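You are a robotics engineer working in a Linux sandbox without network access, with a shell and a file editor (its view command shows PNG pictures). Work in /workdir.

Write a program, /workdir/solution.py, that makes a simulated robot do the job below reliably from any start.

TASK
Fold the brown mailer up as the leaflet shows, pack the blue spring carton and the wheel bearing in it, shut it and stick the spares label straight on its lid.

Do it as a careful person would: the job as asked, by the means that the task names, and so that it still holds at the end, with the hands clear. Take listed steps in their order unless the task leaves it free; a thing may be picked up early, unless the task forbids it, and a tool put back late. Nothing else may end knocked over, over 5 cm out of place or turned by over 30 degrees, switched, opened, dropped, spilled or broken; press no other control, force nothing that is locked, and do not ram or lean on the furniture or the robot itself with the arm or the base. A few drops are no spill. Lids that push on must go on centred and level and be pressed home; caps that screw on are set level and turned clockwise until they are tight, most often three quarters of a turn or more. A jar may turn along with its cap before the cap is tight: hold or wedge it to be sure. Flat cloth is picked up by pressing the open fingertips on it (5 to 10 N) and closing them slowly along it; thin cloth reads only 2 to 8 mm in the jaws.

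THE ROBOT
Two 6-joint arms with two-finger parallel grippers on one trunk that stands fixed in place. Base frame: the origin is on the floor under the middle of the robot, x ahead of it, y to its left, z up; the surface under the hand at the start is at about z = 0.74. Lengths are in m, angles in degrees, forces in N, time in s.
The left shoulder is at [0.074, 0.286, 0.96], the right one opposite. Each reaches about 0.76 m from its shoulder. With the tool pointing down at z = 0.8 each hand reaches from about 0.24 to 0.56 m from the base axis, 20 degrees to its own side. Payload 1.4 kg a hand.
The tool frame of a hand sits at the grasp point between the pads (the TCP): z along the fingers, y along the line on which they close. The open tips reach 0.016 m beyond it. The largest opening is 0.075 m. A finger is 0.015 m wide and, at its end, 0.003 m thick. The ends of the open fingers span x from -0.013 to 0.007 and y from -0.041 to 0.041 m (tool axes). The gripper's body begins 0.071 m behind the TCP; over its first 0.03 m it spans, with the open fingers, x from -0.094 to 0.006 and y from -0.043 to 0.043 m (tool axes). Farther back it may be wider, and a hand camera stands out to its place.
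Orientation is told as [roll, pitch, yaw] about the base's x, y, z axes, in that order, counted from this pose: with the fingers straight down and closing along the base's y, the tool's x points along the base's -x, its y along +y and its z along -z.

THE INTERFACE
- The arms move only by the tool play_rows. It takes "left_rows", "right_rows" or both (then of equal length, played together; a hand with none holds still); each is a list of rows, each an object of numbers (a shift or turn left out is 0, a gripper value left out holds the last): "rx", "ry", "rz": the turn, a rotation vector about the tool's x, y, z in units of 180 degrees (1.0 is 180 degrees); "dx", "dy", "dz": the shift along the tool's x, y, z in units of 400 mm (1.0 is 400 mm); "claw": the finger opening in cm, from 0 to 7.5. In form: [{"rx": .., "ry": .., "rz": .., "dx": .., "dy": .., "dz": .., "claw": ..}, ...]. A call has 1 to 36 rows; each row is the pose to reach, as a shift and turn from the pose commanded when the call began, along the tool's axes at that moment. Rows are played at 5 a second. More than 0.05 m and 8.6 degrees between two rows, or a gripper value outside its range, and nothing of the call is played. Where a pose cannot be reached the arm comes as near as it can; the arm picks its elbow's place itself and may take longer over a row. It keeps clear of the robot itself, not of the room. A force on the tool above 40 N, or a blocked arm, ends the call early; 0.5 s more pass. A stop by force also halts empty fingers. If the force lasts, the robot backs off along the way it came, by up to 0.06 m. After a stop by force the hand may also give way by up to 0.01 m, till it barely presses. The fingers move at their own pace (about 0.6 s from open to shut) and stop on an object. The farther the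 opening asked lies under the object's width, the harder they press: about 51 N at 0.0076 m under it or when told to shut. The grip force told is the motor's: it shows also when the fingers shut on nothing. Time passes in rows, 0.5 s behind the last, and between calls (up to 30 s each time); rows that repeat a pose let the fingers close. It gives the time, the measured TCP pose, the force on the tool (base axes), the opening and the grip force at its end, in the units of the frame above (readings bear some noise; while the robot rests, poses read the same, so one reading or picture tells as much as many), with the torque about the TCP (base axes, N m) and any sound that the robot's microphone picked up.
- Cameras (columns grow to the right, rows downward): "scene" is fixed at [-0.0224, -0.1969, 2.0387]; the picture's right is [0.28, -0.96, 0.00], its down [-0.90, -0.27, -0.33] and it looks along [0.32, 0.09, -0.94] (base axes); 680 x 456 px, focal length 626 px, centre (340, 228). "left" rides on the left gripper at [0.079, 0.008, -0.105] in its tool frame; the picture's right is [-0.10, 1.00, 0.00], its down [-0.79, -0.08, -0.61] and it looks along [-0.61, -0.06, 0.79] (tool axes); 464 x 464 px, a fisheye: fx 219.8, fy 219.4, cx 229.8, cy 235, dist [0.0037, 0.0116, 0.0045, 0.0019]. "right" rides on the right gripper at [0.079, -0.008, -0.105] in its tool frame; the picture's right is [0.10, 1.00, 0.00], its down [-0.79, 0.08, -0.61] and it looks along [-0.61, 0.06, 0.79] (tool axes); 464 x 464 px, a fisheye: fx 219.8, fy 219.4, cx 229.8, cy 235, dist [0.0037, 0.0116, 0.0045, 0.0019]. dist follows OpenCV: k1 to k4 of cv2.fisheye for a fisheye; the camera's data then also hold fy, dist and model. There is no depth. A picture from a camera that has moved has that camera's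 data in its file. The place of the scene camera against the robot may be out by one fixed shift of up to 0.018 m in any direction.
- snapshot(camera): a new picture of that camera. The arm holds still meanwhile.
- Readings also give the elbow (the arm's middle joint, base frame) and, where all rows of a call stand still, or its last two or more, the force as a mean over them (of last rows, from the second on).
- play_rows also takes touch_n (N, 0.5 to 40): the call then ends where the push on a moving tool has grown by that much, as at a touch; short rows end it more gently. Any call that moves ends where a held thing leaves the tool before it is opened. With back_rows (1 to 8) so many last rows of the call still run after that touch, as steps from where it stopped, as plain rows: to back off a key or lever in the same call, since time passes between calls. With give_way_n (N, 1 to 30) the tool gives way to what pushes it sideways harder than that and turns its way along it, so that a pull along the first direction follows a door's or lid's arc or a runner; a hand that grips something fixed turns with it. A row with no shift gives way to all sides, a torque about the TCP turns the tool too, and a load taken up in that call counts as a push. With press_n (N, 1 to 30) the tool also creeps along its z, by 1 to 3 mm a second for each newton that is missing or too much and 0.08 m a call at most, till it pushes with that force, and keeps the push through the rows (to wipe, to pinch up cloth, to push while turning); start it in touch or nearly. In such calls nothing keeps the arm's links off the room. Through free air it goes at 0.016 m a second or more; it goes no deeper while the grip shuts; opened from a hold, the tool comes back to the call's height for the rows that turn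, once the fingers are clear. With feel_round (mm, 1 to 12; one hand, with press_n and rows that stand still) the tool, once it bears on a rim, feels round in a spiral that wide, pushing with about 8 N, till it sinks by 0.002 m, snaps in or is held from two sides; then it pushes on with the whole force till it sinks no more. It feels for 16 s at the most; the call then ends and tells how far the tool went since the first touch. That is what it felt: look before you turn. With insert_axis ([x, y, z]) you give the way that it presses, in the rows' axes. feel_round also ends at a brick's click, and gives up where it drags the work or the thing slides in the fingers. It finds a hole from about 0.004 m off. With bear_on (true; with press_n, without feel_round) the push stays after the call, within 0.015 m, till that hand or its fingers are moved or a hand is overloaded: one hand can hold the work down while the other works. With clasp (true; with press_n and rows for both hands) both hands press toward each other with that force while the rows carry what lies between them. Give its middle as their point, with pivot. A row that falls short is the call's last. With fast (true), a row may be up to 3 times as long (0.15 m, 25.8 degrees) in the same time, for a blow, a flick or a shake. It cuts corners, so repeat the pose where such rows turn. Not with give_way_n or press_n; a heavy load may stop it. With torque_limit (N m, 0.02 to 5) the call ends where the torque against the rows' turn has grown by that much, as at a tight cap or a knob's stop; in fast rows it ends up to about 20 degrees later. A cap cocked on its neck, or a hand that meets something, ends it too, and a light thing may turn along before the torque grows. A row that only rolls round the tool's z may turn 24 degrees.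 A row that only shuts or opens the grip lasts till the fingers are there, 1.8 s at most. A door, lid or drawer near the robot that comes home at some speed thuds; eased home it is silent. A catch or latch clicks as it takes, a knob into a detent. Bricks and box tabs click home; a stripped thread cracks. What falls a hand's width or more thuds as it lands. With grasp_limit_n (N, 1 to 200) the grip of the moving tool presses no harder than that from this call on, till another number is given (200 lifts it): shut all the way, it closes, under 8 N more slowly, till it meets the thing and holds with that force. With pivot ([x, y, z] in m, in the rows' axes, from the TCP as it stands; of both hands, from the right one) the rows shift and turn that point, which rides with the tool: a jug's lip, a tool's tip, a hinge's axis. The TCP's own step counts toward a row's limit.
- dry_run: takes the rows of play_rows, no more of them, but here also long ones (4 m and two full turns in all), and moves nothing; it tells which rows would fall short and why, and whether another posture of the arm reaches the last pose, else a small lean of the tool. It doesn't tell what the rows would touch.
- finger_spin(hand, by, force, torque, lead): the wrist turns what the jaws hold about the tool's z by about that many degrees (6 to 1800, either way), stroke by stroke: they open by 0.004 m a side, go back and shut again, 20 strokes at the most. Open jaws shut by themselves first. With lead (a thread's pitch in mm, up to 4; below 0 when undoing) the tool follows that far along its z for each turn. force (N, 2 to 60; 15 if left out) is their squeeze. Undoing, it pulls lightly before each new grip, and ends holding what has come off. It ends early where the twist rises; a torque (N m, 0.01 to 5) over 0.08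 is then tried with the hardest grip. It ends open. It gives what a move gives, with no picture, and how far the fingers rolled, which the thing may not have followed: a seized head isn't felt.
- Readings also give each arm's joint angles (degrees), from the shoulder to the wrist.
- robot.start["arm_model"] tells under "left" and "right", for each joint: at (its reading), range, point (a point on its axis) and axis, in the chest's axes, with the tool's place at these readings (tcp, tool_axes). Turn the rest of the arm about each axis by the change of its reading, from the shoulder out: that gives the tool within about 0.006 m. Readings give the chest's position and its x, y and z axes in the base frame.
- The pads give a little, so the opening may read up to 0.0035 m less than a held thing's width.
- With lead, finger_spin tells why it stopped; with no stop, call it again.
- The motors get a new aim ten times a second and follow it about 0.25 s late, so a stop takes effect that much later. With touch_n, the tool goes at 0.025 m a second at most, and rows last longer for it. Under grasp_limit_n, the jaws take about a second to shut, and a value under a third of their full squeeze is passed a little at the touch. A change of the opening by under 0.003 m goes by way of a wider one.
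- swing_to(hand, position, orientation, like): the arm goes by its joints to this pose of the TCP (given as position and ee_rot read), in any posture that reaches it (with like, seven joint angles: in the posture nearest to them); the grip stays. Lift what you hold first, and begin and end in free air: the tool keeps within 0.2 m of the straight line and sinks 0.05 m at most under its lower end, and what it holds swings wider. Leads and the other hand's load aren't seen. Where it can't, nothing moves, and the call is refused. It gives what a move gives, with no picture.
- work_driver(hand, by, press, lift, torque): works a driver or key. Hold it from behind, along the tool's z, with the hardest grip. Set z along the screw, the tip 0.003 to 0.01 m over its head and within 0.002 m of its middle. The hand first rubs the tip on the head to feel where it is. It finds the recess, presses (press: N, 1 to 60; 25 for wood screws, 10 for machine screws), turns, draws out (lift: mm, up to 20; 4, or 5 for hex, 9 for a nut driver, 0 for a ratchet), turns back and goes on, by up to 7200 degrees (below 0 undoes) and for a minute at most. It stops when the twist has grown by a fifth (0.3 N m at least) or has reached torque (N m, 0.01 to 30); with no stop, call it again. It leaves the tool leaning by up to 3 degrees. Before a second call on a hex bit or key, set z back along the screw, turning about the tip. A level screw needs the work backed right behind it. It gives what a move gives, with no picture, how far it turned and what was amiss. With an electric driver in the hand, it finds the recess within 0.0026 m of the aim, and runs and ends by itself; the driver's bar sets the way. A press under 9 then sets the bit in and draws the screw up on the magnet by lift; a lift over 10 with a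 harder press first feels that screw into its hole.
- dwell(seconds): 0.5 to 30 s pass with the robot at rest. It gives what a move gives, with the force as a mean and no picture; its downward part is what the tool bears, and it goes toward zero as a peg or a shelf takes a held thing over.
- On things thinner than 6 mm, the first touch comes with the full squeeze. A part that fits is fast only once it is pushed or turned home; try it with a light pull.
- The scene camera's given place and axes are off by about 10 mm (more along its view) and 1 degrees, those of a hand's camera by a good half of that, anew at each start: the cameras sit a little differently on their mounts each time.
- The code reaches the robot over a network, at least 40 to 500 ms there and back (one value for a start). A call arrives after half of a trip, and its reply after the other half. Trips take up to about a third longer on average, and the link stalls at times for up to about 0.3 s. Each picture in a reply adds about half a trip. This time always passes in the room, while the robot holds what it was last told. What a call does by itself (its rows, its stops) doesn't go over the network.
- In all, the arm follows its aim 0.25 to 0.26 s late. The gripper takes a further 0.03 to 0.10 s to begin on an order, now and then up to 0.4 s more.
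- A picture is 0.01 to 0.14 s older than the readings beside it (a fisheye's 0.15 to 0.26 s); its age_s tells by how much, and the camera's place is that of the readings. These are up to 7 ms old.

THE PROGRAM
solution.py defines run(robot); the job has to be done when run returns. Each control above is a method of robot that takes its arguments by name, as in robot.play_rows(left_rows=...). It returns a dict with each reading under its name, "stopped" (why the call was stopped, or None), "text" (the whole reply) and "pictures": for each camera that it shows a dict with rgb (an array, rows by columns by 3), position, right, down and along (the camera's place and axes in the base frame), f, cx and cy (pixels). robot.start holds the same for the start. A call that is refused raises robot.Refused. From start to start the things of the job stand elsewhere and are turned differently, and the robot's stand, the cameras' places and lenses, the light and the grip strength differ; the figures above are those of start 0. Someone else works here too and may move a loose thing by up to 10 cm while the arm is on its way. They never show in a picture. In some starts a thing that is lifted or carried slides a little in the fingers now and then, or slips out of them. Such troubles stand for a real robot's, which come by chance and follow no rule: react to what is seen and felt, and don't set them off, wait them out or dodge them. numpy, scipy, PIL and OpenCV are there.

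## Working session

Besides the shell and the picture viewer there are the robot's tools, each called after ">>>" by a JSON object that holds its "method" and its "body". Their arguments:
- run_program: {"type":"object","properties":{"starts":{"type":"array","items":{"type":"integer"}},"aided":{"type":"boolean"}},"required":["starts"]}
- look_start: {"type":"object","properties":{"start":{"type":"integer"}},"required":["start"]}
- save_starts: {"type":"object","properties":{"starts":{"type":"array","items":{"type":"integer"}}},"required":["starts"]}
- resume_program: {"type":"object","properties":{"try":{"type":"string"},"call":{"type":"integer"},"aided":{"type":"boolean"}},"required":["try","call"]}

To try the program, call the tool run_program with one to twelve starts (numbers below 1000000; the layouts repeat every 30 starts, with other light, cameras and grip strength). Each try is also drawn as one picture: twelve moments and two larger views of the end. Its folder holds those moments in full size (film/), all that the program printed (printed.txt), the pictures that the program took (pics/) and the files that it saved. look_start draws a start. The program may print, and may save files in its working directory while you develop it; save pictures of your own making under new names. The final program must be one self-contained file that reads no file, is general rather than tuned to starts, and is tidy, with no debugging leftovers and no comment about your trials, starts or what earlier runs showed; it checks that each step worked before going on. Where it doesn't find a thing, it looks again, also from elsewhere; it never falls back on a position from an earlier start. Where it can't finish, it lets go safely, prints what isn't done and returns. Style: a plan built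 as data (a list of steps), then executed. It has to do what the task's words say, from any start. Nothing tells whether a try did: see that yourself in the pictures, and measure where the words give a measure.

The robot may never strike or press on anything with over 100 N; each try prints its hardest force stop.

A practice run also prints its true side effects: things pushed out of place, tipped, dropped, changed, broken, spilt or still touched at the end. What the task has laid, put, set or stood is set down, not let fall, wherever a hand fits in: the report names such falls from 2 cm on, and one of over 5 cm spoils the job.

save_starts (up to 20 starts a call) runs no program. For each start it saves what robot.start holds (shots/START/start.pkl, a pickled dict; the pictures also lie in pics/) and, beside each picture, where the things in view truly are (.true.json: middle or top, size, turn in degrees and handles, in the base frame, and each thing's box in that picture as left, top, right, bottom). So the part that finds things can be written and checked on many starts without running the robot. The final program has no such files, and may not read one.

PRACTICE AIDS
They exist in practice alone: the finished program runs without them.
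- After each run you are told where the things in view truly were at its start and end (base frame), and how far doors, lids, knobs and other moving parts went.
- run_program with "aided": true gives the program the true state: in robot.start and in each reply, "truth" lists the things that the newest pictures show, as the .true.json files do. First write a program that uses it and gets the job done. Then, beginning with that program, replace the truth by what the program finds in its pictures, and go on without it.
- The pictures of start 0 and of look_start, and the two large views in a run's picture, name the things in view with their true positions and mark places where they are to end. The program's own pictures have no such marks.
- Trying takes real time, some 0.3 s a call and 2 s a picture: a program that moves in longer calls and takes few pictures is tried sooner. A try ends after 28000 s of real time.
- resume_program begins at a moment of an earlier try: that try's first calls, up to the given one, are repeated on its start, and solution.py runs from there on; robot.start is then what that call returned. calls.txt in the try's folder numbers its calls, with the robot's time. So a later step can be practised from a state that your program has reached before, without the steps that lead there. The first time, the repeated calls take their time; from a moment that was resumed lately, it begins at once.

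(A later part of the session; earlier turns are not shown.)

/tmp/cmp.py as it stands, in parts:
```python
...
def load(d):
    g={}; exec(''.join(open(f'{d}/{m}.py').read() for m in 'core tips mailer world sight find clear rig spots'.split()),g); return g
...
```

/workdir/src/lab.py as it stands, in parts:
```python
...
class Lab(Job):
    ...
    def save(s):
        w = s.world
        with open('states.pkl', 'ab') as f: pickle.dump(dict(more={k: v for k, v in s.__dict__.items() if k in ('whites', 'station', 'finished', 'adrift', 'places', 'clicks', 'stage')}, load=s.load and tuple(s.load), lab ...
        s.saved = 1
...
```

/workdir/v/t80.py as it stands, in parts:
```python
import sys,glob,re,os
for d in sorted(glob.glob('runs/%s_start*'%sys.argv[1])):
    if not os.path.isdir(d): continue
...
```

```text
truly, at the start (base frame, m): brown mailer middle [0.446, -0.049, 0.741], turned -59.0 degrees; blue spring carton middle [0.511, 0.268, 0.749], turned -79.0 degrees; brown mailer inside top [0.449, -0.047, 0.743], turned -59.0 degrees; wheel bearing middle [0.426, 0.336, 0.748], turned -114.0 degrees; spares label middle [0.518, -0.362, 0.815], turned -66.0 degrees; brown mailer front wall middle [0.373, -0.093, 0.741], turned to 0.0 degrees (shut 90.0, open 0.0); brown mailer left inner wall middle [0.349, 0.113, 0.741], turned to 0.0 degrees (shut 90.0, open 0.0); brown mailer left wall top middle [0.366, 0.085, 0.741], turned to 0.0 degrees (shut 90.0, open 0.0); brown mailer left outer wall middle [0.383, 0.057, 0.741], turned to -0.0 degrees (shut 90.0, open 0.0); brown mailer left front ear middle [0.314, 0.006, 0.741], turned to -0.0 degrees (shut 90.0, open 0.0); brown mailer right front ear middle [0.433, -0.191, 0.741], turned to -0.0 degrees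 (shut 90.0, open 0.0); brown mailer left back ear middle [0.459, 0.093, 0.741], turned to 0.0 degrees (shut 90.0, open 0.0); brown mailer right outer wall middle [0.51, -0.154, 0.741], turned to -0.0 degrees (shut 90.0, open 0.0); brown mailer right wall top middle [0.526, -0.182, 0.741], turned to 0.0 degrees (shut 90.0, open 0.0); brown mailer back wall middle [0.52, -0.004, 0.741], turned to -0.0 degrees (shut 90.0, open 0.0); brown mailer left lid wing middle [0.539, 0.129, 0.741], turned to 0.0 degrees (shut 90.0, open 0.0)
truly, at the end (base frame, m): brown mailer middle [0.439, 0.031, 0.741], turned -80.0 degrees; spares label middle [0.442, 0.015, 0.8], turned -78.0 degrees; label feeder middle [0.553, -0.346, 0.777], turned -66.0 degrees; brown mailer left wall top middle [0.423, 0.12, 0.801], turned to 83.0 degrees (shut 90.0, open 0.0); brown mailer left outer wall middle [0.422, 0.123, 0.771], turned to 89.6 degrees (shut 90.0, open 0.0); brown mailer left inner wall middle [0.424, 0.116, 0.772], turned to 96.2 degrees (shut 90.0, open 0.0); brown mailer left lid wing middle [0.425, 0.108, 0.777], turned to 98.8 degrees (shut 90.0, open 0.0)
truly, parts that move: brown mailer front wall turns from 90 (shut) to 0 (open) degrees: 0 at the start, 0 to 144.8 on the way, 86.5 at the end; brown mailer left inner wall turns from 90 (shut) to 0 (open) degrees: 0 at the start, 0 to 110.2 on the way, 96.2 at the end; brown mailer left wall top turns from 90 (shut) to 0 (open) degrees: 0 at the start, 0 to 98.7 on the way, 83 at the end; brown mailer left outer wall turns from 90 (shut) to 0 (open) degrees: -0 at the start, -0.6 to 90.6 on the way, 89.6 at the end; brown mailer left front ear turns from 90 (shut) to 0 (open) degrees: -0 at the start, -19 to 171.9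 on the way, 89.5 at the end; brown mailer right front ear turns from 90 (shut) to 0 (open) degrees: -0 at the start, -19 to 162.3 on the way, 89.5 at the end; brown mailer left back ear turns from 90 (shut) to 0 (open) degrees: 0 at the start, -5.2 to 172 on the way, 89.5 at the end; brown mailer right outer wall turns from 90 (shut) to 0 (open) degrees: -0 at the start, -0 to 90.6 on the way, 89.6 at the end
find the things
get the carton out of the way
get the bearing out of the way
push the blank within reach
pick the tuck flap up
draw the blank to where there is room
pick the front wall up
stand the front wall up
stand the back wall up
bring the right side within reach
fold the right front ear in
fold the right back ear in
crease the right side
roll the right wall over the ears
click the right wall's tabs home
bring the left side within reach
fold the left front ear in
fold the left back ear in
crease the left side
roll the left wall over the ears
click the left wall's tabs home
bring the mailer to where it can be shut
pack the carton
pack the bearing
see that both lie in the mailer
fold the lid's left wing in
bend the tuck flap
fold the lid's right wing in
shut the lid
take the label
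lay the label on the lid
press the label down
see that the label sits straight
The mailer is packed, shut and labelled.

start 406: the program ran to its end; ended at 1132 s after 500 calls; force stops 0; side effects: none; picture: runs/076_start406/film.png
truly, at the start (base frame, m): brown mailer middle [0.338, -0.066, 0.741], turned -71.0 degrees; blue spring carton middle [0.562, 0.229, 0.749], turned 172.0 degrees; brown mailer inside top [0.342, -0.065, 0.743], turned -71.0 degrees; wheel bearing middle [0.51, 0.359, 0.748], turned 78.0 degrees; spares label middle [0.376, -0.373, 0.815], turned -108.0 degrees; brown mailer right outer wall middle [0.378, -0.183, 0.741], turned to -0.0 degrees (shut 90.0, open 0.0); brown mailer left inner wall middle [0.278, 0.112, 0.741], turned to 0.0 degrees (shut 90.0, open 0.0); brown mailer left wall top middle [0.288, 0.081, 0.741], turned to 0.0 degrees (shut 90.0, open 0.0); brown mailer right wall top middle [0.388, -0.214, 0.741], turned to 0.0 degrees (shut 90.0, open 0.0); brown mailer right front ear middle [0.295, -0.202, 0.741], turned to -0.0 degrees (shut 90.0, open 0.0); brown mailer left outer wall middle [0.299, 0.05, 0.741], turned to -0.0 degrees (shut 90.0, open 0.0); brown mailer right inner wall middle [0.399, -0.244, 0.741], turned to 0.0 degrees (shut 90.0, open 0.0); brown mailer left back ear middle [0.382, 0.07, 0.741], turned to 0.0 degrees (shut 90.0, open 0.0); brown mailer right back ear middle [0.456, -0.148, 0.741], turned to 0.0 degrees (shut 90.0, open 0.0); brown mailer front wall middle [0.257, -0.094, 0.741], turned to 0.0 degrees (shut 90.0, open 0.0); brown mailer left front ear middle [0.221, 0.015, 0.741], turned to -0.0 degrees (shut 90.0, open 0.0)
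truly, at the end (base frame, m): brown mailer middle [0.438, 0.037, 0.741], turned -84.0 degrees; spares label middle [0.437, 0.02, 0.8], turned -83.0 degrees; label feeder middle [0.412, -0.384, 0.777], turned -108.0 degrees; brown mailer left wall top middle [0.429, 0.127, 0.801], turned to 83.2 degrees (shut 90.0, open 0.0); brown mailer left outer wall middle [0.428, 0.13, 0.771], turned to 89.6 degrees (shut 90.0, open 0.0); brown mailer left inner wall middle [0.429, 0.123, 0.772], turned to 96.0 degrees (shut 90.0, open 0.0); brown mailer left back ear middle [0.46, 0.13, 0.769], turned to 89.5 degrees (shut 90.0, open 0.0); brown mailer left lid wing middle [0.43, 0.116, 0.777], turned to 97.8 degrees (shut 90.0, open 0.0)
truly, parts that move: brown mailer right outer wall turns from 90 (shut) to 0 (open) degrees: -0 at the start, -0 to 90.6 on the way, 89.6 at the end; brown mailer left inner wall turns from 90 (shut) to 0 (open) degrees: 0 at the start, -0.1 to 109.5 on the way, 96 at the end; brown mailer left wall top turns from 90 (shut) to 0 (open) degrees: 0 at the start, -0.1 to 98.1 on the way, 83.2 at the end; brown mailer right wall top turns from 90 (shut) to 0 (open) degrees: 0 at the start, 0 to 98.6 on the way, 82.5 at the end; brown mailer right front ear turns from 90 (shut) to 0 (open) degrees: -0 at the start, -19.9 to 164.8 on the way, 89.5 at the end; brown mailer left outer wall turns from 90 (shut) to 0 (open) degrees: -0 at the start, -0 to 90.6 on the way, 89.6 at the end; brown mailer right inner wall turns from 90 (shut) to 0 (open) degrees: 0 at the start, 0 to 108.8 on the way, 96.8 at the end; brown mailer left back ear turns from 90 (shut) to 0 (open) degrees: 0 at the start, -4.9 to 171.5 on the way, 89.5 at the end
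find the things
get the carton out of the way
Trouble while trying to get the carton out of the way: the carton has moved
get the carton out of the way
get the bearing out of the way
push the blank within reach
pick the tuck flap up
draw the blank to where there is room
pick the front wall up
stand the front wall up
stand the back wall up
bring the right side within reach
fold the right front ear in
fold the right back ear in
crease the right side
roll the right wall over the ears
click the right wall's tabs home
bring the left side within reach
fold the left front ear in
fold the left back ear in
crease the left side
roll the left wall over the ears
click the left wall's tabs home
bring the mailer to where it can be shut
pack the carton
pack the bearing
see that both lie in the mailer
fold the lid's left wing in
bend the tuck flap
fold the lid's right wing in
shut the lid
take the label
lay the label on the lid
press the label down
see that the label sits straight
The mailer is packed, shut and labelled.

start 407: the program ran to its end; ended at 1204 s after 516 calls; force stops 2, the hardest at 40 N; side effects: none; picture: runs/076_start407/film.png
truly, at the start (base frame, m): brown mailer middle [0.394, -0.019, 0.741], turned -112.0 degrees; blue spring carton middle [0.547, 0.258, 0.749], turned 174.0 degrees; brown mailer inside top [0.398, -0.021, 0.743], turned -112.0 degrees; wheel bearing middle [0.384, 0.38, 0.748], turned 13.0 degrees; spares label middle [0.322, -0.323, 0.815], turned -96.0 degrees; brown mailer right front ear middle [0.272, -0.094, 0.741], turned to -0.0 degrees (shut 90.0, open 0.0); brown mailer left front ear middle [0.358, 0.119, 0.741], turned to -0.0 degrees (shut 90.0, open 0.0); brown mailer front wall middle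 [0.314, 0.013, 0.741], turned to 0.0 degrees (shut 90.0, open 0.0); brown mailer right outer wall middle [0.348, -0.133, 0.741], turned to -0.0 degrees (shut 90.0, open 0.0); brown mailer left inner wall middle [0.464, 0.155, 0.741], turned to 0.0 degrees (shut 90.0, open 0.0); brown mailer left wall top middle [0.452, 0.125, 0.741], turned to 0.0 degrees (shut 90.0, open 0.0); brown mailer right wall top middle [0.336, -0.164, 0.741], turned to 0.0 degrees (shut 90.0, open 0.0); brown mailer left outer wall middle [0.44, 0.095, 0.741], turned to -0.0 degrees (shut 90.0, open 0.0); brown mailer right inner wall middle [0.324, -0.194, 0.741], turned to 0.0 degrees (shut 90.0, open 0.0); brown mailer right back ear middle [0.43, -0.157, 0.741], turned to 0.0 degrees (shut 90.0, open 0.0); brown mailer back wall middle [0.474, -0.051, 0.741], turned to -0.0 degrees (shut 90.0, open 0.0)
truly, at the end (base frame, m): brown mailer middle [0.426, 0.031, 0.741], turned -81.0 degrees; spares label middle [0.425, 0.008, 0.8], turned -83.0 degrees; label feeder middle [0.36, -0.326, 0.777], turned -96.0 degrees; brown mailer left wall top middle [0.412, 0.12, 0.801], turned to 81.2 degrees (shut 90.0, open 0.0); brown mailer left outer wall middle [0.412, 0.123, 0.771], turned to 89.6 degrees (shut 90.0, open 0.0); brown mailer left inner wall middle [0.413, 0.116, 0.773], turned to 98.0 degrees (shut 90.0, open 0.0); brown mailer left back ear middle [0.443, 0.125, 0.769], turned to 89.5 degrees (shut 90.0, open 0.0); brown mailer left lid wing middle [0.414, 0.109, 0.777], turned to 97.5 degrees (shut 90.0, open 0.0)
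truly, parts that move: brown mailer right front ear turns from 90 (shut) to 0 (open) degrees: -0 at the start, -21 to 165.3 on the way, 89.6 at the end; brown mailer left front ear turns from 90 (shut) to 0 (open) degrees: -0 at the start, -21 to 172 on the way, 89.5 at the end; brown mailer front wall turns from 90 (shut) to 0 (open) degrees: 0 at the start, 0 to 145.5 on the way, 86.1 at the end; brown mailer right outer wall turns from 90 (shut) to 0 (open) degrees: -0 at the start, -0 to 90.5 on the way, 89.6 at the end; brown mailer left inner wall turns from 90 (shut) to 0 (open) degrees: 0 at the start, 0 to 110.7 on the way, 98 at the end; brown mailer left wall top turns from 90 (shut) to 0 (open) degrees: 0 at the start, -0.1 to 98.1 on the way, 81.2 at the end; brown mailer right wall top turns from 90 (shut) to 0 (open) degrees: 0 at the start, -0.1 to 98.1 on the way, 81.3 at the end; brown mailer left outer wall turns from 90 (shut) to 0 (open) degrees: -0 at the start, -0.1 to 90.7 on the way, 89.6 at the end
find the things
get the carton out of the way
get the bearing out of the way
push the blank within reach
pick the tuck flap up
draw the blank to where there is room
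pick the front wall up
stand the front wall up
stand the back wall up
bring the right side within reach
fold the right front ear in
fold the right back ear in
crease the right side
roll the right wall over the ears
click the right wall's tabs home
bring the left side within reach
fold the left front ear in
fold the left back ear in
crease the left side
roll the left wall over the ears
click the left wall's tabs home
bring the mailer to where it can be shut
pack the carton
pack the bearing
see that both lie in the mailer
fold the lid's left wing in
bend the tuck flap
fold the lid's right wing in
shut the lid
take the label
lay the label on the lid
press the label down
see that the label sits straight
The mailer is packed, shut and labelled.

start 408: the program ran to its end; ended at 993 s after 482 calls; force stops 0; side effects: none; picture: runs/076_start408/film.png
truly, at the start (base frame, m): brown mailer middle [0.495, 0.038, 0.741], turned 42.0 degrees; blue spring carton middle [0.55, 0.482, 0.749], turned 146.0 degrees; brown mailer inside top [0.493, 0.041, 0.743], turned 42.0 degrees; wheel bearing middle [0.516, 0.337, 0.748], turned 46.0 degrees; spares label middle [0.425, -0.215, 0.815], turned -93.0 degrees; brown mailer tuck flap middle [0.328, 0.225, 0.741], turned to -0.0 degrees (shut 90.0, open 0.0); brown mailer left inner wall middle [0.355, -0.088, 0.741], turned to 0.0 degrees (shut 90.0, open 0.0); brown mailer left back ear middle [0.353, 0.024, 0.741], turned to 0.0 degrees (shut 90.0, open 0.0); brown mailer lid middle [0.382, 0.165, 0.741], turned to -0.0 degrees (shut 90.0, open 0.0); brown mailer left wall top middle [0.379, -0.066, 0.741], turned to 0.0 degrees (shut 90.0, open 0.0); brown mailer left outer wall middle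 [0.404, -0.044, 0.741], turned to -0.0 degrees (shut 90.0, open 0.0); brown mailer left lid wing middle [0.304, 0.097, 0.741], turned to 0.0 degrees (shut 90.0, open 0.0); brown mailer right lid wing middle [0.459, 0.234, 0.741], turned to 0.0 degrees (shut 90.0, open 0.0); brown mailer back wall middle [0.438, 0.102, 0.741], turned to -0.0 degrees (shut 90.0, open 0.0); brown mailer left front ear middle [0.466, -0.102, 0.741], turned to -0.0 degrees (shut 90.0, open 0.0); brown mailer right back ear middle [0.525, 0.177, 0.741], turned to 0.0 degrees (shut 90.0, open 0.0)
truly, at the end (base frame, m): brown mailer middle [0.423, 0.03, 0.741], turned -85.0 degrees; spares label middle [0.422, 0.011, 0.8], turned -84.0 degrees; label feeder middle [0.463, -0.217, 0.777], turned -93.0 degrees; brown mailer left wall top middle [0.415, 0.12, 0.801], turned to 82.3 degrees (shut 90.0, open 0.0); brown mailer left outer wall middle [0.414, 0.123, 0.771], turned to 89.6 degrees (shut 90.0, open 0.0); brown mailer left inner wall middle [0.415, 0.116, 0.772], turned to 96.9 degrees (shut 90.0, open 0.0); brown mailer left lid wing middle [0.416, 0.109, 0.777], turned to 96.9 degrees (shut 90.0, open 0.0)
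truly, parts that move: brown mailer tuck flap turns from 90 (shut) to 0 (open) degrees: -0 at the start, -0 to 115.9 on the way, 88.4 at the end; brown mailer left inner wall turns from 90 (shut) to 0 (open) degrees: 0 at the start, 0 to 110.4 on the way, 96.9 at the end; brown mailer left back ear turns from 90 (shut) to 0 (open) degrees: 0 at the start, -4.6 to 172 on the way, 89.5 at the end; brown mailer lid turns from 90 (shut) to 0 (open) degrees: -0 at the start, -1.5 to 91.1 on the way, 91.1 at the end; brown mailer left wall top turns from 90 (shut) to 0 (open) degrees: 0 at the start, 0 to 98.5 on the way, 82.3 at the end; brown mailer left outer wall turns from 90 (shut) to 0 (open) degrees: -0 at the start, -0.8 to 90.6 on the way, 89.6 at the end; brown mailer left lid wing turns from 90 (shut) to 0 (open) degrees: 0 at the start, 0 to 161.8 on the way, 96.9 at the end; brown mailer right lid wing turns from 90 (shut) to 0 (open) degrees: 0 at the start, 0 to 168.6 on the way, 100.9 at the end
find the things
get the carton out of the way
get the bearing out of the way
push the blank within reach
pick the tuck flap up
draw the blank to where there is room
pick the front wall up
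stand the front wall up
stand the back wall up
bring the right side within reach
fold the right front ear in
fold the right back ear in
crease the right side
roll the right wall over the ears
click the right wall's tabs home
bring the left side within reach
fold the left front ear in
fold the left back ear in
crease the left side
roll the left wall over the ears
click the left wall's tabs home
bring the mailer to where it can be shut
pack the carton
pack the bearing
see that both lie in the mailer
fold the lid's left wing in
bend the tuck flap
fold the lid's right wing in
shut the lid
take the label
lay the label on the lid
press the label down
see that the label sits straight
The mailer is packed, shut and labelled.

start 409: the program ran to its end; ended at 1105 s after 524 calls; force stops 0; side effects: none; picture: runs/076_start409/film.png
truly, at the start (base frame, m): brown mailer middle [0.534, -0.096, 0.741], turned 43.0 degrees; blue spring carton middle [0.558, 0.287, 0.749], turned 6.0 degrees; brown mailer inside top [0.531, -0.093, 0.743], turned 43.0 degrees; wheel bearing middle [0.449, 0.18, 0.748], turned 139.0 degrees; spares label middle [0.551, -0.451, 0.815], turned -101.0 degrees; brown mailer left inner wall middle [0.396, -0.224, 0.741], turned to 0.0 degrees (shut 90.0, open 0.0); brown mailer left wall top middle [0.419, -0.202, 0.741], turned to 0.0 degrees (shut 90.0, open 0.0); brown mailer left outer wall middle [0.444, -0.18, 0.741], turned to -0.0 degrees (shut 90.0, open 0.0); brown mailer left back ear middle [0.392, -0.112, 0.741], turned to 0.0 degrees (shut 90.0, open 0.0); brown mailer left lid wing middle [0.341, -0.041, 0.741], turned to 0.0 degrees (shut 90.0, open 0.0); brown mailer left front ear middle [0.507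, -0.236, 0.741], turned to -0.0 degrees (shut 90.0, open 0.0); brown mailer back wall middle [0.475, -0.033, 0.741], turned to -0.0 degrees (shut 90.0, open 0.0); brown mailer lid middle [0.418, 0.029, 0.741], turned to -0.0 degrees (shut 90.0, open 0.0); brown mailer front wall middle [0.592, -0.159, 0.741], turned to 0.0 degrees (shut 90.0, open 0.0); brown mailer tuck flap middle [0.363, 0.088, 0.741], turned to -0.0 degrees (shut 90.0, open 0.0); brown mailer right back ear middle [0.561, 0.044, 0.741], turned to 0.0 degrees (shut 90.0, open 0.0)
truly, at the end (base frame, m): brown mailer middle [0.43, 0.059, 0.741], turned -78.0 degrees; spares label middle [0.436, 0.043, 0.8], turned -78.0 degrees; label feeder middle [0.588, -0.459, 0.777], turned -101.0 degrees; brown mailer left wall top middle [0.411, 0.147, 0.801], turned to 81.8 degrees (shut 90.0, open 0.0); brown mailer left outer wall middle [0.41, 0.15, 0.771], turned to 89.6 degrees (shut 90.0, open 0.0); brown mailer left inner wall middle [0.412, 0.143, 0.772], turned to 97.4 degrees (shut 90.0, open 0.0); brown mailer left back ear middle [0.441, 0.154, 0.769], turned to 89.5 degrees (shut 90.0, open 0.0); brown mailer left lid wing middle [0.414, 0.136, 0.777], turned to 99.1 degrees (shut 90.0, open 0.0)
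truly, parts that move: brown mailer left inner wall turns from 90 (shut) to 0 (open) degrees: 0 at the start, 0 to 110.3 on the way, 97.4 at the end; brown mailer left wall top turns from 90 (shut) to 0 (open) degrees: 0 at the start, 0 to 97.7 on the way, 81.8 at the end; brown mailer left outer wall turns from 90 (shut) to 0 (open) degrees: -0 at the start, -0 to 90.7 on the way, 89.6 at the end; brown mailer left back ear turns from 90 (shut) to 0 (open) degrees: 0 at the start, -6.1 to 172 on the way, 89.5 at the end; brown mailer left lid wing turns from 90 (shut) to 0 (open) degrees: 0 at the start, 0 to 165.7 on the way, 99.1 at the end; brown mailer left front ear turns from 90 (shut) to 0 (open) degrees: -0 at the start, -21.7 to 172 on the way, 89.5 at the end; brown mailer back wall turns from 90 (shut) to 0 (open) degrees: -0 at the start, -0.2 to 138.7 on the way, 91.3 at the end; brown mailer lid turns from 90 (shut) to 0 (open) degrees: -0 at the start, -1.5 to 91.1 on the way, 91.1 at the end
find the things
get the carton out of the way
get the bearing out of the way
push the blank within reach
pick the tuck flap up
draw the blank to where there is room
pick the front wall up
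pick the front wall up
stand the front wall up
stand the back wall up
Trouble while trying to stand the back wall up: there is no room to raise the back wall
push the blank within reach
draw the blank to where there is room
stand the back wall up
bring the right side within reach
fold the right front ear in
fold the right back ear in
crease the right side
roll the right wall over the ears
click the right wall's tabs home
bring the left side within reach
fold the left front ear in
fold the left back ear in
crease the left side
roll the left wall over the ears
click the left wall's tabs home
bring the mailer to where it can be shut
pack the carton
pack the bearing
see that both lie in the mailer
fold the lid's left wing in
bend the tuck flap
fold the lid's right wing in
shut the lid
take the label
lay the label on the lid
press the label down
see that the label sits straight
The mailer is packed, shut and labelled.

start 410: the program ran to its end; ended at 1119 s after 501 calls; force stops 1, the hardest at 40 N; side effects: none; picture: runs/076_start410/film.png
truly, at the start (base frame, m): brown mailer middle [0.418, 0.165, 0.741], turned -157.0 degrees; blue spring carton middle [0.464, 0.473, 0.749], turned 132.0 degrees; brown mailer inside top [0.42, 0.161, 0.743], turned -157.0 degrees; wheel bearing middle [0.494, 0.353, 0.748], turned 177.0 degrees; spares label middle [0.48, -0.234, 0.815], turned -106.0 degrees; brown mailer right back ear middle [0.346, 0.041, 0.741], turned to 0.0 degrees (shut 90.0, open 0.0); brown mailer right inner wall middle [0.245, 0.09, 0.741], turned to -0.0 degrees (shut 90.0, open 0.0); brown mailer right wall top middle [0.275, 0.103, 0.741], turned to -0.0 degrees (shut 90.0, open 0.0); brown mailer right lid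 wing middle [0.391, -0.034, 0.741], turned to 0.0 degrees (shut 90.0, open 0.0); brown mailer front wall middle [0.384, 0.243, 0.741], turned to 0.0 degrees (shut 90.0, open 0.0); brown mailer right outer wall middle [0.305, 0.116, 0.741], turned to -0.0 degrees (shut 90.0, open 0.0); brown mailer left front ear middle [0.49, 0.288, 0.741], turned to -0.0 degrees (shut 90.0, open 0.0); brown mailer right front ear middle [0.279, 0.197, 0.741], turned to -0.0 degrees (shut 90.0, open 0.0); brown mailer back wall middle [0.452, 0.085, 0.741], turned to -0.0 degrees (shut 90.0, open 0.0); brown mailer lid middle [0.486, 0.008, 0.741], turned to -0.0 degrees (shut 90.0, open 0.0); brown mailer left outer wall middle [0.531, 0.213, 0.741], turned to -0.0 degrees (shut 90.0, open 0.0)
truly, at the end (base frame, m): brown mailer middle [0.422, 0.022, 0.741], turned -83.0 degrees; spares label middle [0.427, 0.007, 0.8], turned -83.0 degrees; label feeder middle [0.516, -0.245, 0.777], turned -106.0 degrees; brown mailer left wall top middle [0.411, 0.112, 0.801], turned to 81.5 degrees (shut 90.0, open 0.0); brown mailer left outer wall middle [0.41, 0.115, 0.771], turned to 89.6 degrees (shut 90.0, open 0.0); brown mailer left inner wall middle [0.411, 0.108, 0.773], turned to 97.7 degrees (shut 90.0, open 0.0); brown mailer left lid wing middle [0.412, 0.101, 0.777], turned to 98.2 degrees (shut 90.0, open 0.0)
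truly, parts that move: brown mailer right back ear turns from 90 (shut) to 0 (open) degrees: 0 at the start, -1.1 to 172 on the way, 89.5 at the end; brown mailer right inner wall turns from 90 (shut) to 0 (open) degrees: -0 at the start, -0 to 111.9 on the way, 99.2 at the end; brown mailer right wall top turns from 90 (shut) to 0 (open) degrees: -0 at the start, -0 to 97.5 on the way, 80 at the end; brown mailer right lid wing turns from 90 (shut) to 0 (open) degrees: 0 at the start, 0 to 168.5 on the way, 101 at the end; brown mailer front wall turns from 90 (shut) to 0 (open) degrees: 0 at the start, -0.1 to 143.8 on the way, 85.3 at the end; brown mailer right outer wall turns from 90 (shut) to 0 (open) degrees: -0 at the start, -0 to 90.8 on the way, 89.6 at the end; brown mailer left front ear turns from 90 (shut) to 0 (open) degrees: -0 at the start, -16.5 to 170.7 on the way, 89.5 at the end; brown mailer right front ear turns from 90 (shut) to 0 (open) degrees: -0 at the start, -16.5 to 171 on the way, 89.5 at the end
find the things
get the carton out of the way
get the bearing out of the way
push the blank within reach
pick the tuck flap up
draw the blank to where there is room
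pick the front wall up
stand the front wall up
stand the back wall up
bring the right side within reach
fold the right front ear in
fold the right back ear in
crease the right side
roll the right wall over the ears
click the right wall's tabs home
bring the left side within reach
fold the left front ear in
fold the left back ear in
crease the left side
roll the left wall over the ears
click the left wall's tabs home
bring the mailer to where it can be shut
pack the carton
pack the bearing
see that both lie in the mailer
fold the lid's left wing in
bend the tuck flap
fold the lid's right wing in
shut the lid
take the label
lay the label on the lid
press the label down
see that the label sits straight
The mailer is packed, shut and labelled.

start 411: the program ran to its end; ended at 1024 s after 498 calls; force stops 0; side effects: none; picture: runs/076_start411/film.png
truly, at the start (base frame, m): brown mailer middle [0.482, 0.005, 0.741], turned 85.0 degrees; blue spring carton middle [0.469, 0.448, 0.749], turned 110.0 degrees; brown mailer inside top [0.478, 0.005, 0.743], turned 85.0 degrees; wheel bearing middle [0.425, 0.223, 0.748], turned 117.0 degrees; spares label middle [0.493, -0.325, 0.815], turned -109.0 degrees; brown mailer left lid wing middle [0.303, -0.085, 0.741], turned to 0.0 degrees (shut 90.0, open 0.0); brown mailer left back ear middle [0.388, -0.103, 0.741], turned to 0.0 degrees (shut 90.0, open 0.0); brown mailer right lid wing middle [0.319, 0.122, 0.741], turned to 0.0 degrees (shut 90.0, open 0.0); brown mailer lid middle [0.312, 0.019, 0.741], turned to -0.0 degrees (shut 90.0, open 0.0); brown mailer right back ear middle [0.407, 0.126, 0.741], turned to 0.0 degrees (shut 90.0, open 0.0); brown mailer back wall middle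 [0.396, 0.012, 0.741], turned to -0.0 degrees (shut 90.0, open 0.0); brown mailer left outer wall middle [0.472, -0.118, 0.741], turned to -0.0 degrees (shut 90.0, open 0.0); brown mailer left wall top middle [0.47, -0.15, 0.741], turned to 0.0 degrees (shut 90.0, open 0.0); brown mailer tuck flap middle [0.232, 0.025, 0.741], turned to -0.0 degrees (shut 90.0, open 0.0); brown mailer right inner wall middle [0.497, 0.193, 0.741], turned to 0.0 degrees (shut 90.0, open 0.0); brown mailer left inner wall middle [0.467, -0.182, 0.741], turned to 0.0 degrees (shut 90.0, open 0.0)
truly, at the end (base frame, m): brown mailer middle [0.425, 0.022, 0.741], turned -79.0 degrees; spares label middle [0.427, 0.002, 0.8], turned -78.0 degrees; label feeder middle [0.529, -0.338, 0.777], turned -109.0 degrees; brown mailer left wall top middle [0.407, 0.11, 0.801], turned to 81.4 degrees (shut 90.0, open 0.0); brown mailer left outer wall middle [0.407, 0.113, 0.771], turned to 89.6 degrees (shut 90.0, open 0.0); brown mailer left inner wall middle [0.408, 0.106, 0.773], turned to 97.9 degrees (shut 90.0, open 0.0); brown mailer left lid wing middle [0.41, 0.099, 0.777], turned to 99.1 degrees (shut 90.0, open 0.0)
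truly, parts that move: brown mailer left lid wing turns from 90 (shut) to 0 (open) degrees: 0 at the start, 0 to 166.2 on the way, 99.1 at the end; brown mailer left back ear turns from 90 (shut) to 0 (open) degrees: 0 at the start, -5.9 to 171.7 on the way, 89.5 at the end; brown mailer right lid wing turns from 90 (shut) to 0 (open) degrees: 0 at the start, 0 to 170.3 on the way, 98.9 at the end; brown mailer lid turns from 90 (shut) to 0 (open) degrees: -0 at the start, -1.9 to 91.1 on the way, 91.1 at the end; brown mailer right back ear turns from 90 (shut) to 0 (open) degrees: 0 at the start, -1.1 to 172 on the way, 89.5 at the end; brown mailer back wall turns from 90 (shut) to 0 (open) degrees: -0 at the start, -0.2 to 138.6 on the way, 91.3 at the end; brown mailer left outer wall turns from 90 (shut) to 0 (open) degrees: -0 at the start, -0 to 90.6 on the way, 89.6 at the end; brown mailer left wall top turns from 90 (shut) to 0 (open) degrees: 0 at the start, 0 to 98.6 on the way, 81.4 at the end
find the things
get the carton out of the way
Trouble while trying to get the carton out of the way: the carton has moved
get the carton out of the way
get the bearing out of the way
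push the blank within reach
pick the tuck flap up
draw the blank to where there is room
pick the front wall up
stand the front wall up
stand the back wall up
bring the right side within reach
fold the right front ear in
fold the right back ear in
crease the right side
roll the right wall over the ears
click the right wall's tabs home
bring the left side within reach
fold the left front ear in
fold the left back ear in
crease the left side
roll the left wall over the ears
click the left wall's tabs home
bring the mailer to where it can be shut
pack the carton
pack the bearing
see that both lie in the mailer
fold the lid's left wing in
bend the tuck flap
fold the lid's right wing in
shut the lid
take the label
lay the label on the lid
press the label down
see that the label sits straight
The mailer is packed, shut and labelled.
```

```bash
cd /workdir; ls runs/076_start400 runs/076_start400/film; ls runs/076_start400/pics | tail -8; ls runs/076_start400/pics | grep -c png; sed -n 1,3p runs/076_start400/calls.txt | cut -c1-200; cat runs/076_start400/pics/$(ls runs/076_start400/pics | grep json | tail -1) | head -c 600
```

```text
runs/076_start400:
calls.txt
film
film.png
pics
printed.txt
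solution.py

runs/076_start400/film:
00_0s.png
01_44s.png
02_136s.png
03_220s.png
04_354s.png
05_515s.png
06_644s.png
07_699s.png
08_784s.png
09_828s.png
10_1040s.png
11_1114s.png
536_left.json
536_left.png
537_left.json
537_left.png
546_scene.json
546_scene.png
570_scene.json
570_scene.png
131
1 1.8 s play_rows
2 4.3 s play_rows
3 4.4 s snapshot
{"position": [0.1905, 0.3916, 2.0778], "right": [-0.7754, -0.6315, 0.0], "down": [-0.5799, 0.712, -0.3958], "along": [0.25, -0.3069, -0.9183], "f": 580.9, "cx": 340.0, "cy": 228.0, "age_s": 0.048}
```

View /workdir/runs/076_start400/film.png

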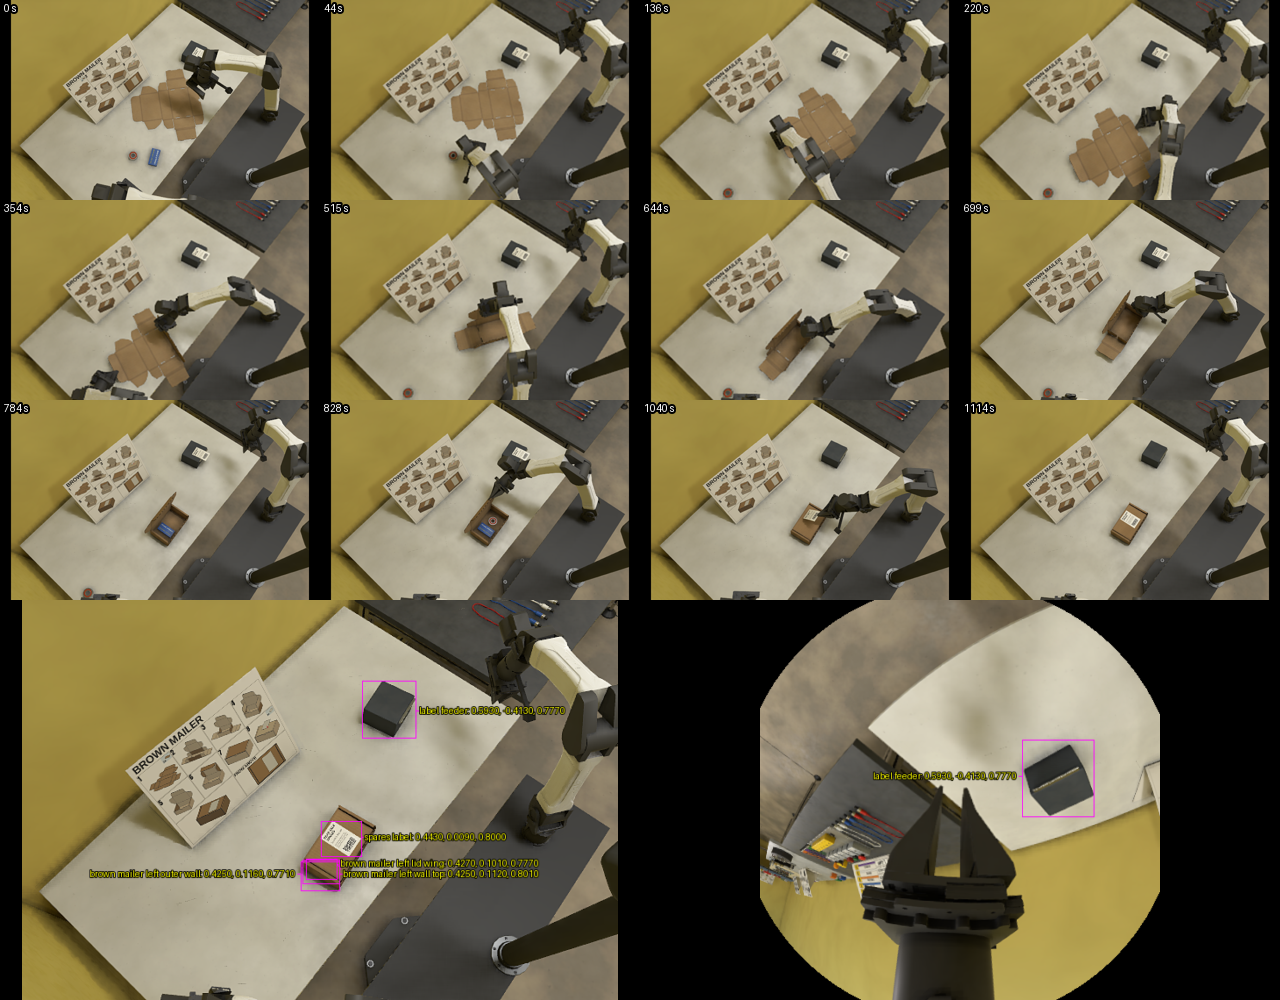

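```bash
cd /workdir; cat > ends.py <<'EOF'
"""close-ups of contents and of the end: python ends.py 076"""
import sys,glob,json,os,numpy as np,cv2
from PIL import Image
def crop(p,S=215):
    j=json.load(open(p[:-4]+'.json')); im=np.array(Image.open(p).convert('RGB'))
    d=np.array([.43,.03,.78])-j['position']; z=d@j['along']; u,v=j['cx']+j['f']*(d@j['right'])/z,j['cy']+j['f']*(d@j['down'])/z; r=j['f']*.135/z
    k=S/2/r; return cv2.warpAffine(im,np.array([[k,0,S/2-k*u],[0,k,S/2-k*v]]),(S,S),flags=cv2.INTER_CUBIC)
def blue(c):
    c=c[50:165,50:165].astype(int); return ((c[...,2]>c[...,0]+30)).sum()
T=[]
for d in sorted(glob.glob('runs/%s_start*'%sys.argv[1])):
    P=sorted(glob.glob(d+'/pics/*_scene.png')); C=[crop(p) for p in P]
    k=max([i for i,c in enumerate(C) if blue(c)>150] or [0])
    t=np.hstack([C[k],C[-1]]); cv2.putText(t,d.split('start')[1],(3,16),0,.55,(255,0,0),2); T.append(t)
while len(T)%3: T.append(T[0]*0)
Image.fromarray(np.vstack([np.hstack(T[i:i+3]) for i in range(0,len(T),3)])).save('v/a.png')
EOF
python ends.py 076
```

```text
(no output)
```

View /workdir/v/a.png

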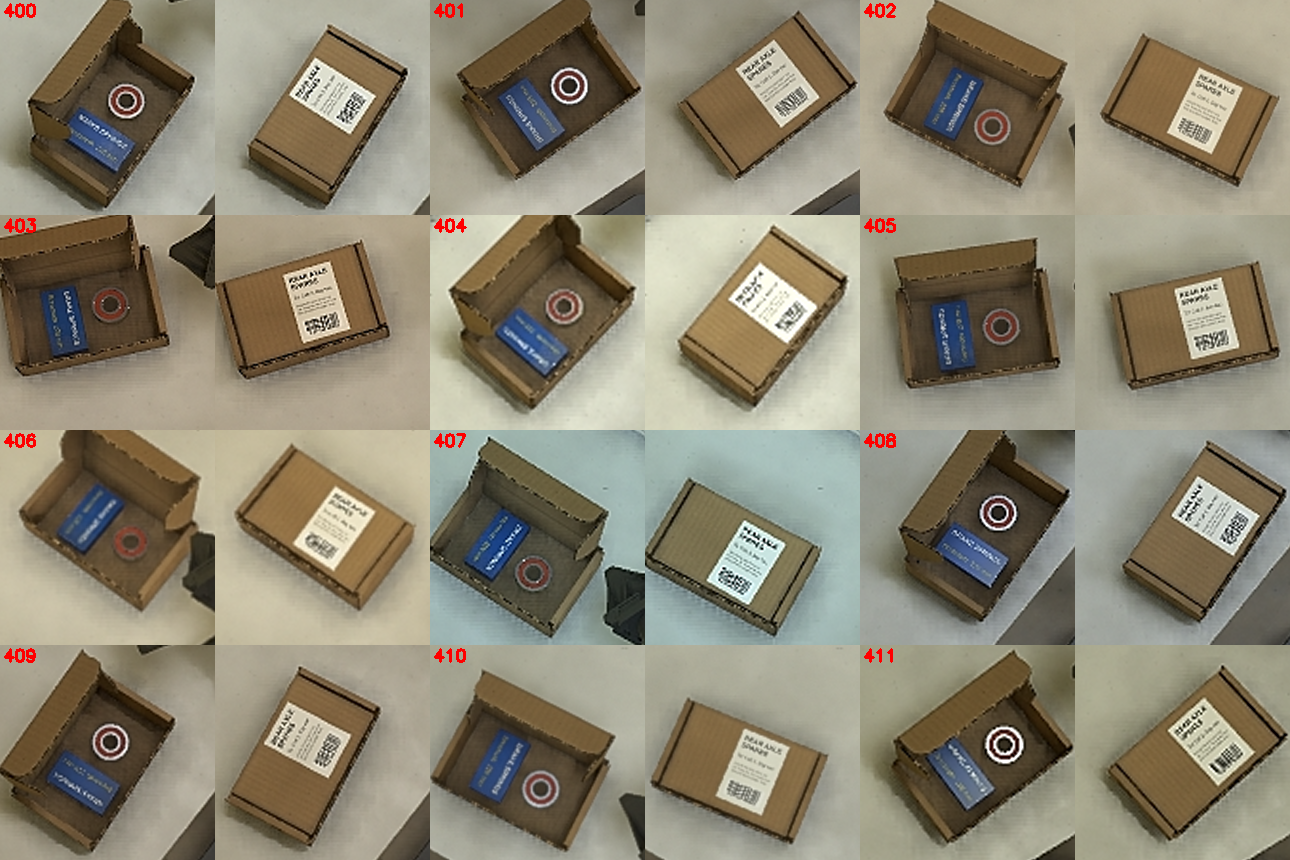

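```bash
cd /workdir; cmp solution.py old/final_076.py && echo same
```

```text
same
```

>>> {"method": "run_program", "body": {"starts": [412,413,414,415,416,417,418,419,420,421,422,423]}}

```text
start 412: the program ran to its end; ended at 1023 s after 501 calls; force stops 0; side effects: none; picture: runs/077_start412/film.png
truly, at the start (base frame, m): brown mailer middle [0.389, 0.18, 0.741], turned 154.0 degrees; blue spring carton middle [0.366, 0.368, 0.749], turned -16.0 degrees; brown mailer inside top [0.387, 0.176, 0.743], turned 154.0 degrees; wheel bearing middle [0.471, 0.382, 0.748], turned 90.0 degrees; spares label middle [0.5, -0.156, 0.815], turned -80.0 degrees; brown mailer tuck flap middle [0.279, -0.045, 0.741], turned to -0.0 degrees (shut 90.0, open 0.0); brown mailer lid middle [0.314, 0.027, 0.741], turned to -0.0 degrees (shut 90.0, open 0.0); brown mailer right lid wing middle [0.221, 0.072, 0.741], turned to 0.0 degrees (shut 90.0, open 0.0); brown mailer left lid wing middle [0.407, -0.019, 0.741], turned to 0.0 degrees (shut 90.0, open 0.0); brown mailer right outer wall middle [0.279, 0.234, 0.741], turned to -0.0 degrees (shut 90.0, open 0.0); brown mailer back wall middle [0.351, 0.103, 0.741], turned to -0.0 degrees (shut 90.0, open 0.0); brown mailer right wall top middle [0.249, 0.249, 0.741], turned to 0.0 degrees (shut 90.0, open 0.0); brown mailer right front ear middle [0.323, 0.307, 0.741], turned to -0.0 degrees (shut 90.0, open 0.0); brown mailer right inner wall middle [0.22, 0.263, 0.741], turned to 0.0 degrees (shut 90.0, open 0.0); brown mailer right back ear middle [0.249, 0.155, 0.741], turned to 0.0 degrees (shut 90.0, open 0.0); brown mailer front wall middle [0.427, 0.257, 0.741], turned to 0.0 degrees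 (shut 90.0, open 0.0)
truly, at the end (base frame, m): brown mailer middle [0.439, 0.033, 0.741], turned -85.0 degrees; spares label middle [0.44, 0.014, 0.8], turned -85.0 degrees; brown mailer left wall top middle [0.431, 0.123, 0.801], turned to 81.1 degrees (shut 90.0, open 0.0); brown mailer left outer wall middle [0.431, 0.126, 0.771], turned to 89.6 degrees (shut 90.0, open 0.0); label feeder middle [0.538, -0.15, 0.777], turned -80.0 degrees; brown mailer left inner wall middle [0.432, 0.119, 0.773], turned to 98.1 degrees (shut 90.0, open 0.0); brown mailer left back ear middle [0.462, 0.126, 0.769], turned to 89.5 degrees (shut 90.0, open 0.0); brown mailer left lid wing middle [0.433, 0.112, 0.777], turned to 97.5 degrees (shut 90.0, open 0.0)
truly, parts that move: brown mailer tuck flap turns from 90 (shut) to 0 (open) degrees: -0 at the start, -1.3 to 116.1 on the way, 88.4 at the end; brown mailer lid turns from 90 (shut) to 0 (open) degrees: -0 at the start, -1.9 to 91.1 on the way, 91.1 at the end; brown mailer right lid wing turns from 90 (shut) to 0 (open) degrees: 0 at the start, 0 to 169.9 on the way, 99.7 at the end; brown mailer left lid wing turns from 90 (shut) to 0 (open) degrees: 0 at the start, -0.1 to 162.8 on the way, 97.5 at the end; brown mailer right outer wall turns from 90 (shut) to 0 (open) degrees: -0 at the start, -0 to 90.6 on the way, 89.6 at the end; brown mailer back wall turns from 90 (shut) to 0 (open) degrees: -0 at the start, -0.1 to 138.8 on the way, 91.3 at the end; brown mailer right wall top turns from 90 (shut) to 0 (open) degrees: 0 at the start, -0.1 to 98.5 on the way, 82.3 at the end; brown mailer right front ear turns from 90 (shut) to 0 (open) degrees: -0 at the start, -23.7 to 159.4 on the way, 89.5 at the end
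find the things
get the carton out of the way
get the bearing out of the way
push the blank within reach
pick the tuck flap up
draw the blank to where there is room
pick the front wall up
stand the front wall up
stand the back wall up
bring the right side within reach
fold the right front ear in
fold the right back ear in
crease the right side
roll the right wall over the ears
click the right wall's tabs home
bring the left side within reach
fold the left front ear in
fold the left back ear in
crease the left side
roll the left wall over the ears
click the left wall's tabs home
bring the mailer to where it can be shut
pack the carton
pack the bearing
Trouble while trying to pack the bearing: the bearing has moved
pack the bearing
see that both lie in the mailer
fold the lid's left wing in
bend the tuck flap
fold the lid's right wing in
shut the lid
take the label
lay the label on the lid
press the label down
see that the label sits straight
The mailer is packed, shut and labelled.

start 413: the program ran to its end; ended at 1006 s after 492 calls; force stops 1, the hardest at 40 N; side effects: none; picture: runs/077_start413/film.png
truly, at the start (base frame, m): brown mailer middle [0.41, 0.038, 0.741], turned -60.0 degrees; blue spring carton middle [0.571, 0.287, 0.749], turned 35.0 degrees; brown mailer inside top [0.413, 0.04, 0.743], turned -60.0 degrees; wheel bearing middle [0.467, 0.452, 0.748], turned 141.0 degrees; spares label middle [0.349, -0.265, 0.815], turned -73.0 degrees; brown mailer right front ear middle [0.393, -0.104, 0.741], turned to -0.0 degrees (shut 90.0, open 0.0); brown mailer front wall middle [0.335, -0.005, 0.741], turned to 0.0 degrees (shut 90.0, open 0.0); label feeder middle [0.385, -0.254, 0.777], turned -73.0 degrees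; brown mailer right outer wall middle [0.471, -0.069, 0.741], turned to -0.0 degrees (shut 90.0, open 0.0); brown mailer right wall top middle [0.487, -0.098, 0.741], turned to 0.0 degrees (shut 90.0, open 0.0); brown mailer left inner wall middle [0.317, 0.201, 0.741], turned to 0.0 degrees (shut 90.0, open 0.0); brown mailer right inner wall middle [0.503, -0.126, 0.741], turned to 0.0 degrees (shut 90.0, open 0.0); brown mailer left front ear middle [0.28, 0.096, 0.741], turned to -0.0 degrees (shut 90.0, open 0.0); brown mailer left wall top middle [0.333, 0.173, 0.741], turned to 0.0 degrees (shut 90.0, open 0.0); brown mailer left outer wall middle [0.349, 0.145, 0.741], turned to -0.0 degrees (shut 90.0, open 0.0); brown mailer left back ear middle [0.427, 0.179, 0.741], turned to 0.0 degrees (shut 90.0, open 0.0)
truly, at the end (base frame, m): brown mailer middle [0.427, 0.04, 0.741], turned -84.0 degrees; spares label middle [0.427, 0.02, 0.8], turned -85.0 degrees; label feeder middle [0.385, -0.254, 0.777], turned -73.0 degrees; brown mailer left wall top middle [0.417, 0.129, 0.801], turned to 81.4 degrees (shut 90.0, open 0.0); brown mailer left outer wall middle [0.417, 0.133, 0.771], turned to 89.6 degrees (shut 90.0, open 0.0); brown mailer left inner wall middle [0.417, 0.126, 0.773], turned to 97.9 degrees (shut 90.0, open 0.0); brown mailer left back ear middle [0.448, 0.133, 0.769], turned to 89.5 degrees (shut 90.0, open 0.0); brown mailer left lid wing middle [0.419, 0.118, 0.777], turned to 97.7 degrees (shut 90.0, open 0.0)
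truly, parts that move: brown mailer right front ear turns from 90 (shut) to 0 (open) degrees: -0 at the start, -19.4 to 164.5 on the way, 89.5 at the end; brown mailer front wall turns from 90 (shut) to 0 (open) degrees: 0 at the start, 0 to 144.9 on the way, 86.3 at the end; brown mailer right outer wall turns from 90 (shut) to 0 (open) degrees: -0 at the start, -0 to 90.6 on the way, 89.6 at the end; brown mailer right wall top turns from 90 (shut) to 0 (open) degrees: 0 at the start, 0 to 98.3 on the way, 79.9 at the end; brown mailer left inner wall turns from 90 (shut) to 0 (open) degrees: 0 at the start, 0 to 110.8 on the way, 97.9 at the end; brown mailer right inner wall turns from 90 (shut) to 0 (open) degrees: 0 at the start, 0 to 110.7 on the way, 99.3 at the end; brown mailer left front ear turns from 90 (shut) to 0 (open) degrees: -0 at the start, -19.4 to 169.4 on the way, 89.5 at the end; brown mailer left wall top turns from 90 (shut) to 0 (open) degrees: 0 at the start, -0.1 to 98.7 on the way, 81.4 at the end
find the things
get the carton out of the way
get the bearing out of the way
push the blank within reach
pick the tuck flap up
draw the blank to where there is room
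pick the front wall up
stand the front wall up
stand the back wall up
bring the right side within reach
fold the right front ear in
fold the right back ear in
crease the right side
roll the right wall over the ears
click the right wall's tabs home
bring the left side within reach
fold the left front ear in
fold the left back ear in
crease the left side
roll the left wall over the ears
click the left wall's tabs home
bring the mailer to where it can be shut
pack the carton
pack the bearing
see that both lie in the mailer
fold the lid's left wing in
bend the tuck flap
fold the lid's right wing in
shut the lid
take the label
lay the label on the lid
press the label down
see that the label sits straight
The mailer is packed, shut and labelled.

start 414: the program ran to its end; ended at 1194 s after 559 calls; force stops 1, the hardest at 40 N; side effects: none; picture: runs/077_start414/film.png
truly, at the start (base frame, m): brown mailer middle [0.497, -0.021, 0.741], turned 144.0 degrees; blue spring carton middle [0.611, 0.383, 0.749], turned 150.0 degrees; brown mailer inside top [0.495, -0.024, 0.743], turned 144.0 degrees; wheel bearing middle [0.513, 0.194, 0.748], turned 139.0 degrees; spares label middle [0.478, -0.434, 0.815], turned -51.0 degrees; brown mailer right lid wing middle [0.313, -0.098, 0.741], turned to 0.0 degrees (shut 90.0, open 0.0); brown mailer lid middle [0.397, -0.158, 0.741], turned to -0.0 degrees (shut 90.0, open 0.0); brown mailer tuck flap middle [0.349, -0.223, 0.741], turned to -0.0 degrees (shut 90.0, open 0.0); brown mailer right back ear middle [0.355, -0.021, 0.741], turned to 0.0 degrees (shut 90.0, open 0.0); brown mailer back wall middle [0.447, -0.09, 0.741], turned to -0.0 degrees (shut 90.0, open 0.0); brown mailer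 left lid wing middle [0.48, -0.22, 0.741], turned to 0.0 degrees (shut 90.0, open 0.0); brown mailer right outer wall middle [0.398, 0.052, 0.741], turned to -0.0 degrees (shut 90.0, open 0.0); brown mailer right wall top middle [0.372, 0.071, 0.741], turned to 0.0 degrees (shut 90.0, open 0.0); brown mailer right inner wall middle [0.346, 0.09, 0.741], turned to 0.0 degrees (shut 90.0, open 0.0); brown mailer left back ear middle [0.54, -0.157, 0.741], turned to 0.0 degrees (shut 90.0, open 0.0); brown mailer right front ear middle [0.455, 0.115, 0.741], turned to -0.0 degrees (shut 90.0, open 0.0)
truly, at the end (base frame, m): brown mailer middle [0.447, 0.02, 0.741], turned -83.0 degrees; spares label middle [0.449, -0.004, 0.8], turned -80.0 degrees; label feeder middle [0.507, -0.41, 0.777], turned -51.0 degrees; brown mailer left wall top middle [0.436, 0.109, 0.801], turned to 82.5 degrees (shut 90.0, open 0.0); brown mailer left outer wall middle [0.435, 0.113, 0.771], turned to 89.6 degrees (shut 90.0, open 0.0)
truly, parts that move: brown mailer right lid wing turns from 90 (shut) to 0 (open) degrees: 0 at the start, 0 to 169.3 on the way, 99 at the end; brown mailer lid turns from 90 (shut) to 0 (open) degrees: -0 at the start, -1.6 to 91.9 on the way, 91.8 at the end; brown mailer tuck flap turns from 90 (shut) to 0 (open) degrees: -0 at the start, -0 to 115.1 on the way, 87.6 at the end; brown mailer right back ear turns from 90 (shut) to 0 (open) degrees: 0 at the start, -1.1 to 172 on the way, 89.5 at the end; brown mailer back wall turns from 90 (shut) to 0 (open) degrees: -0 at the start, -0.1 to 137.9 on the way, 90.6 at the end; brown mailer left lid wing turns from 90 (shut) to 0 (open) degrees: 0 at the start, 0 to 161.6 on the way, 96.7 at the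 end; brown mailer right outer wall turns from 90 (shut) to 0 (open) degrees: -0 at the start, -0.1 to 90.6 on the way, 89.6 at the end; brown mailer right wall top turns from 90 (shut) to 0 (open) degrees: 0 at the start, 0 to 98.6 on the way, 81.6 at the end
find the things
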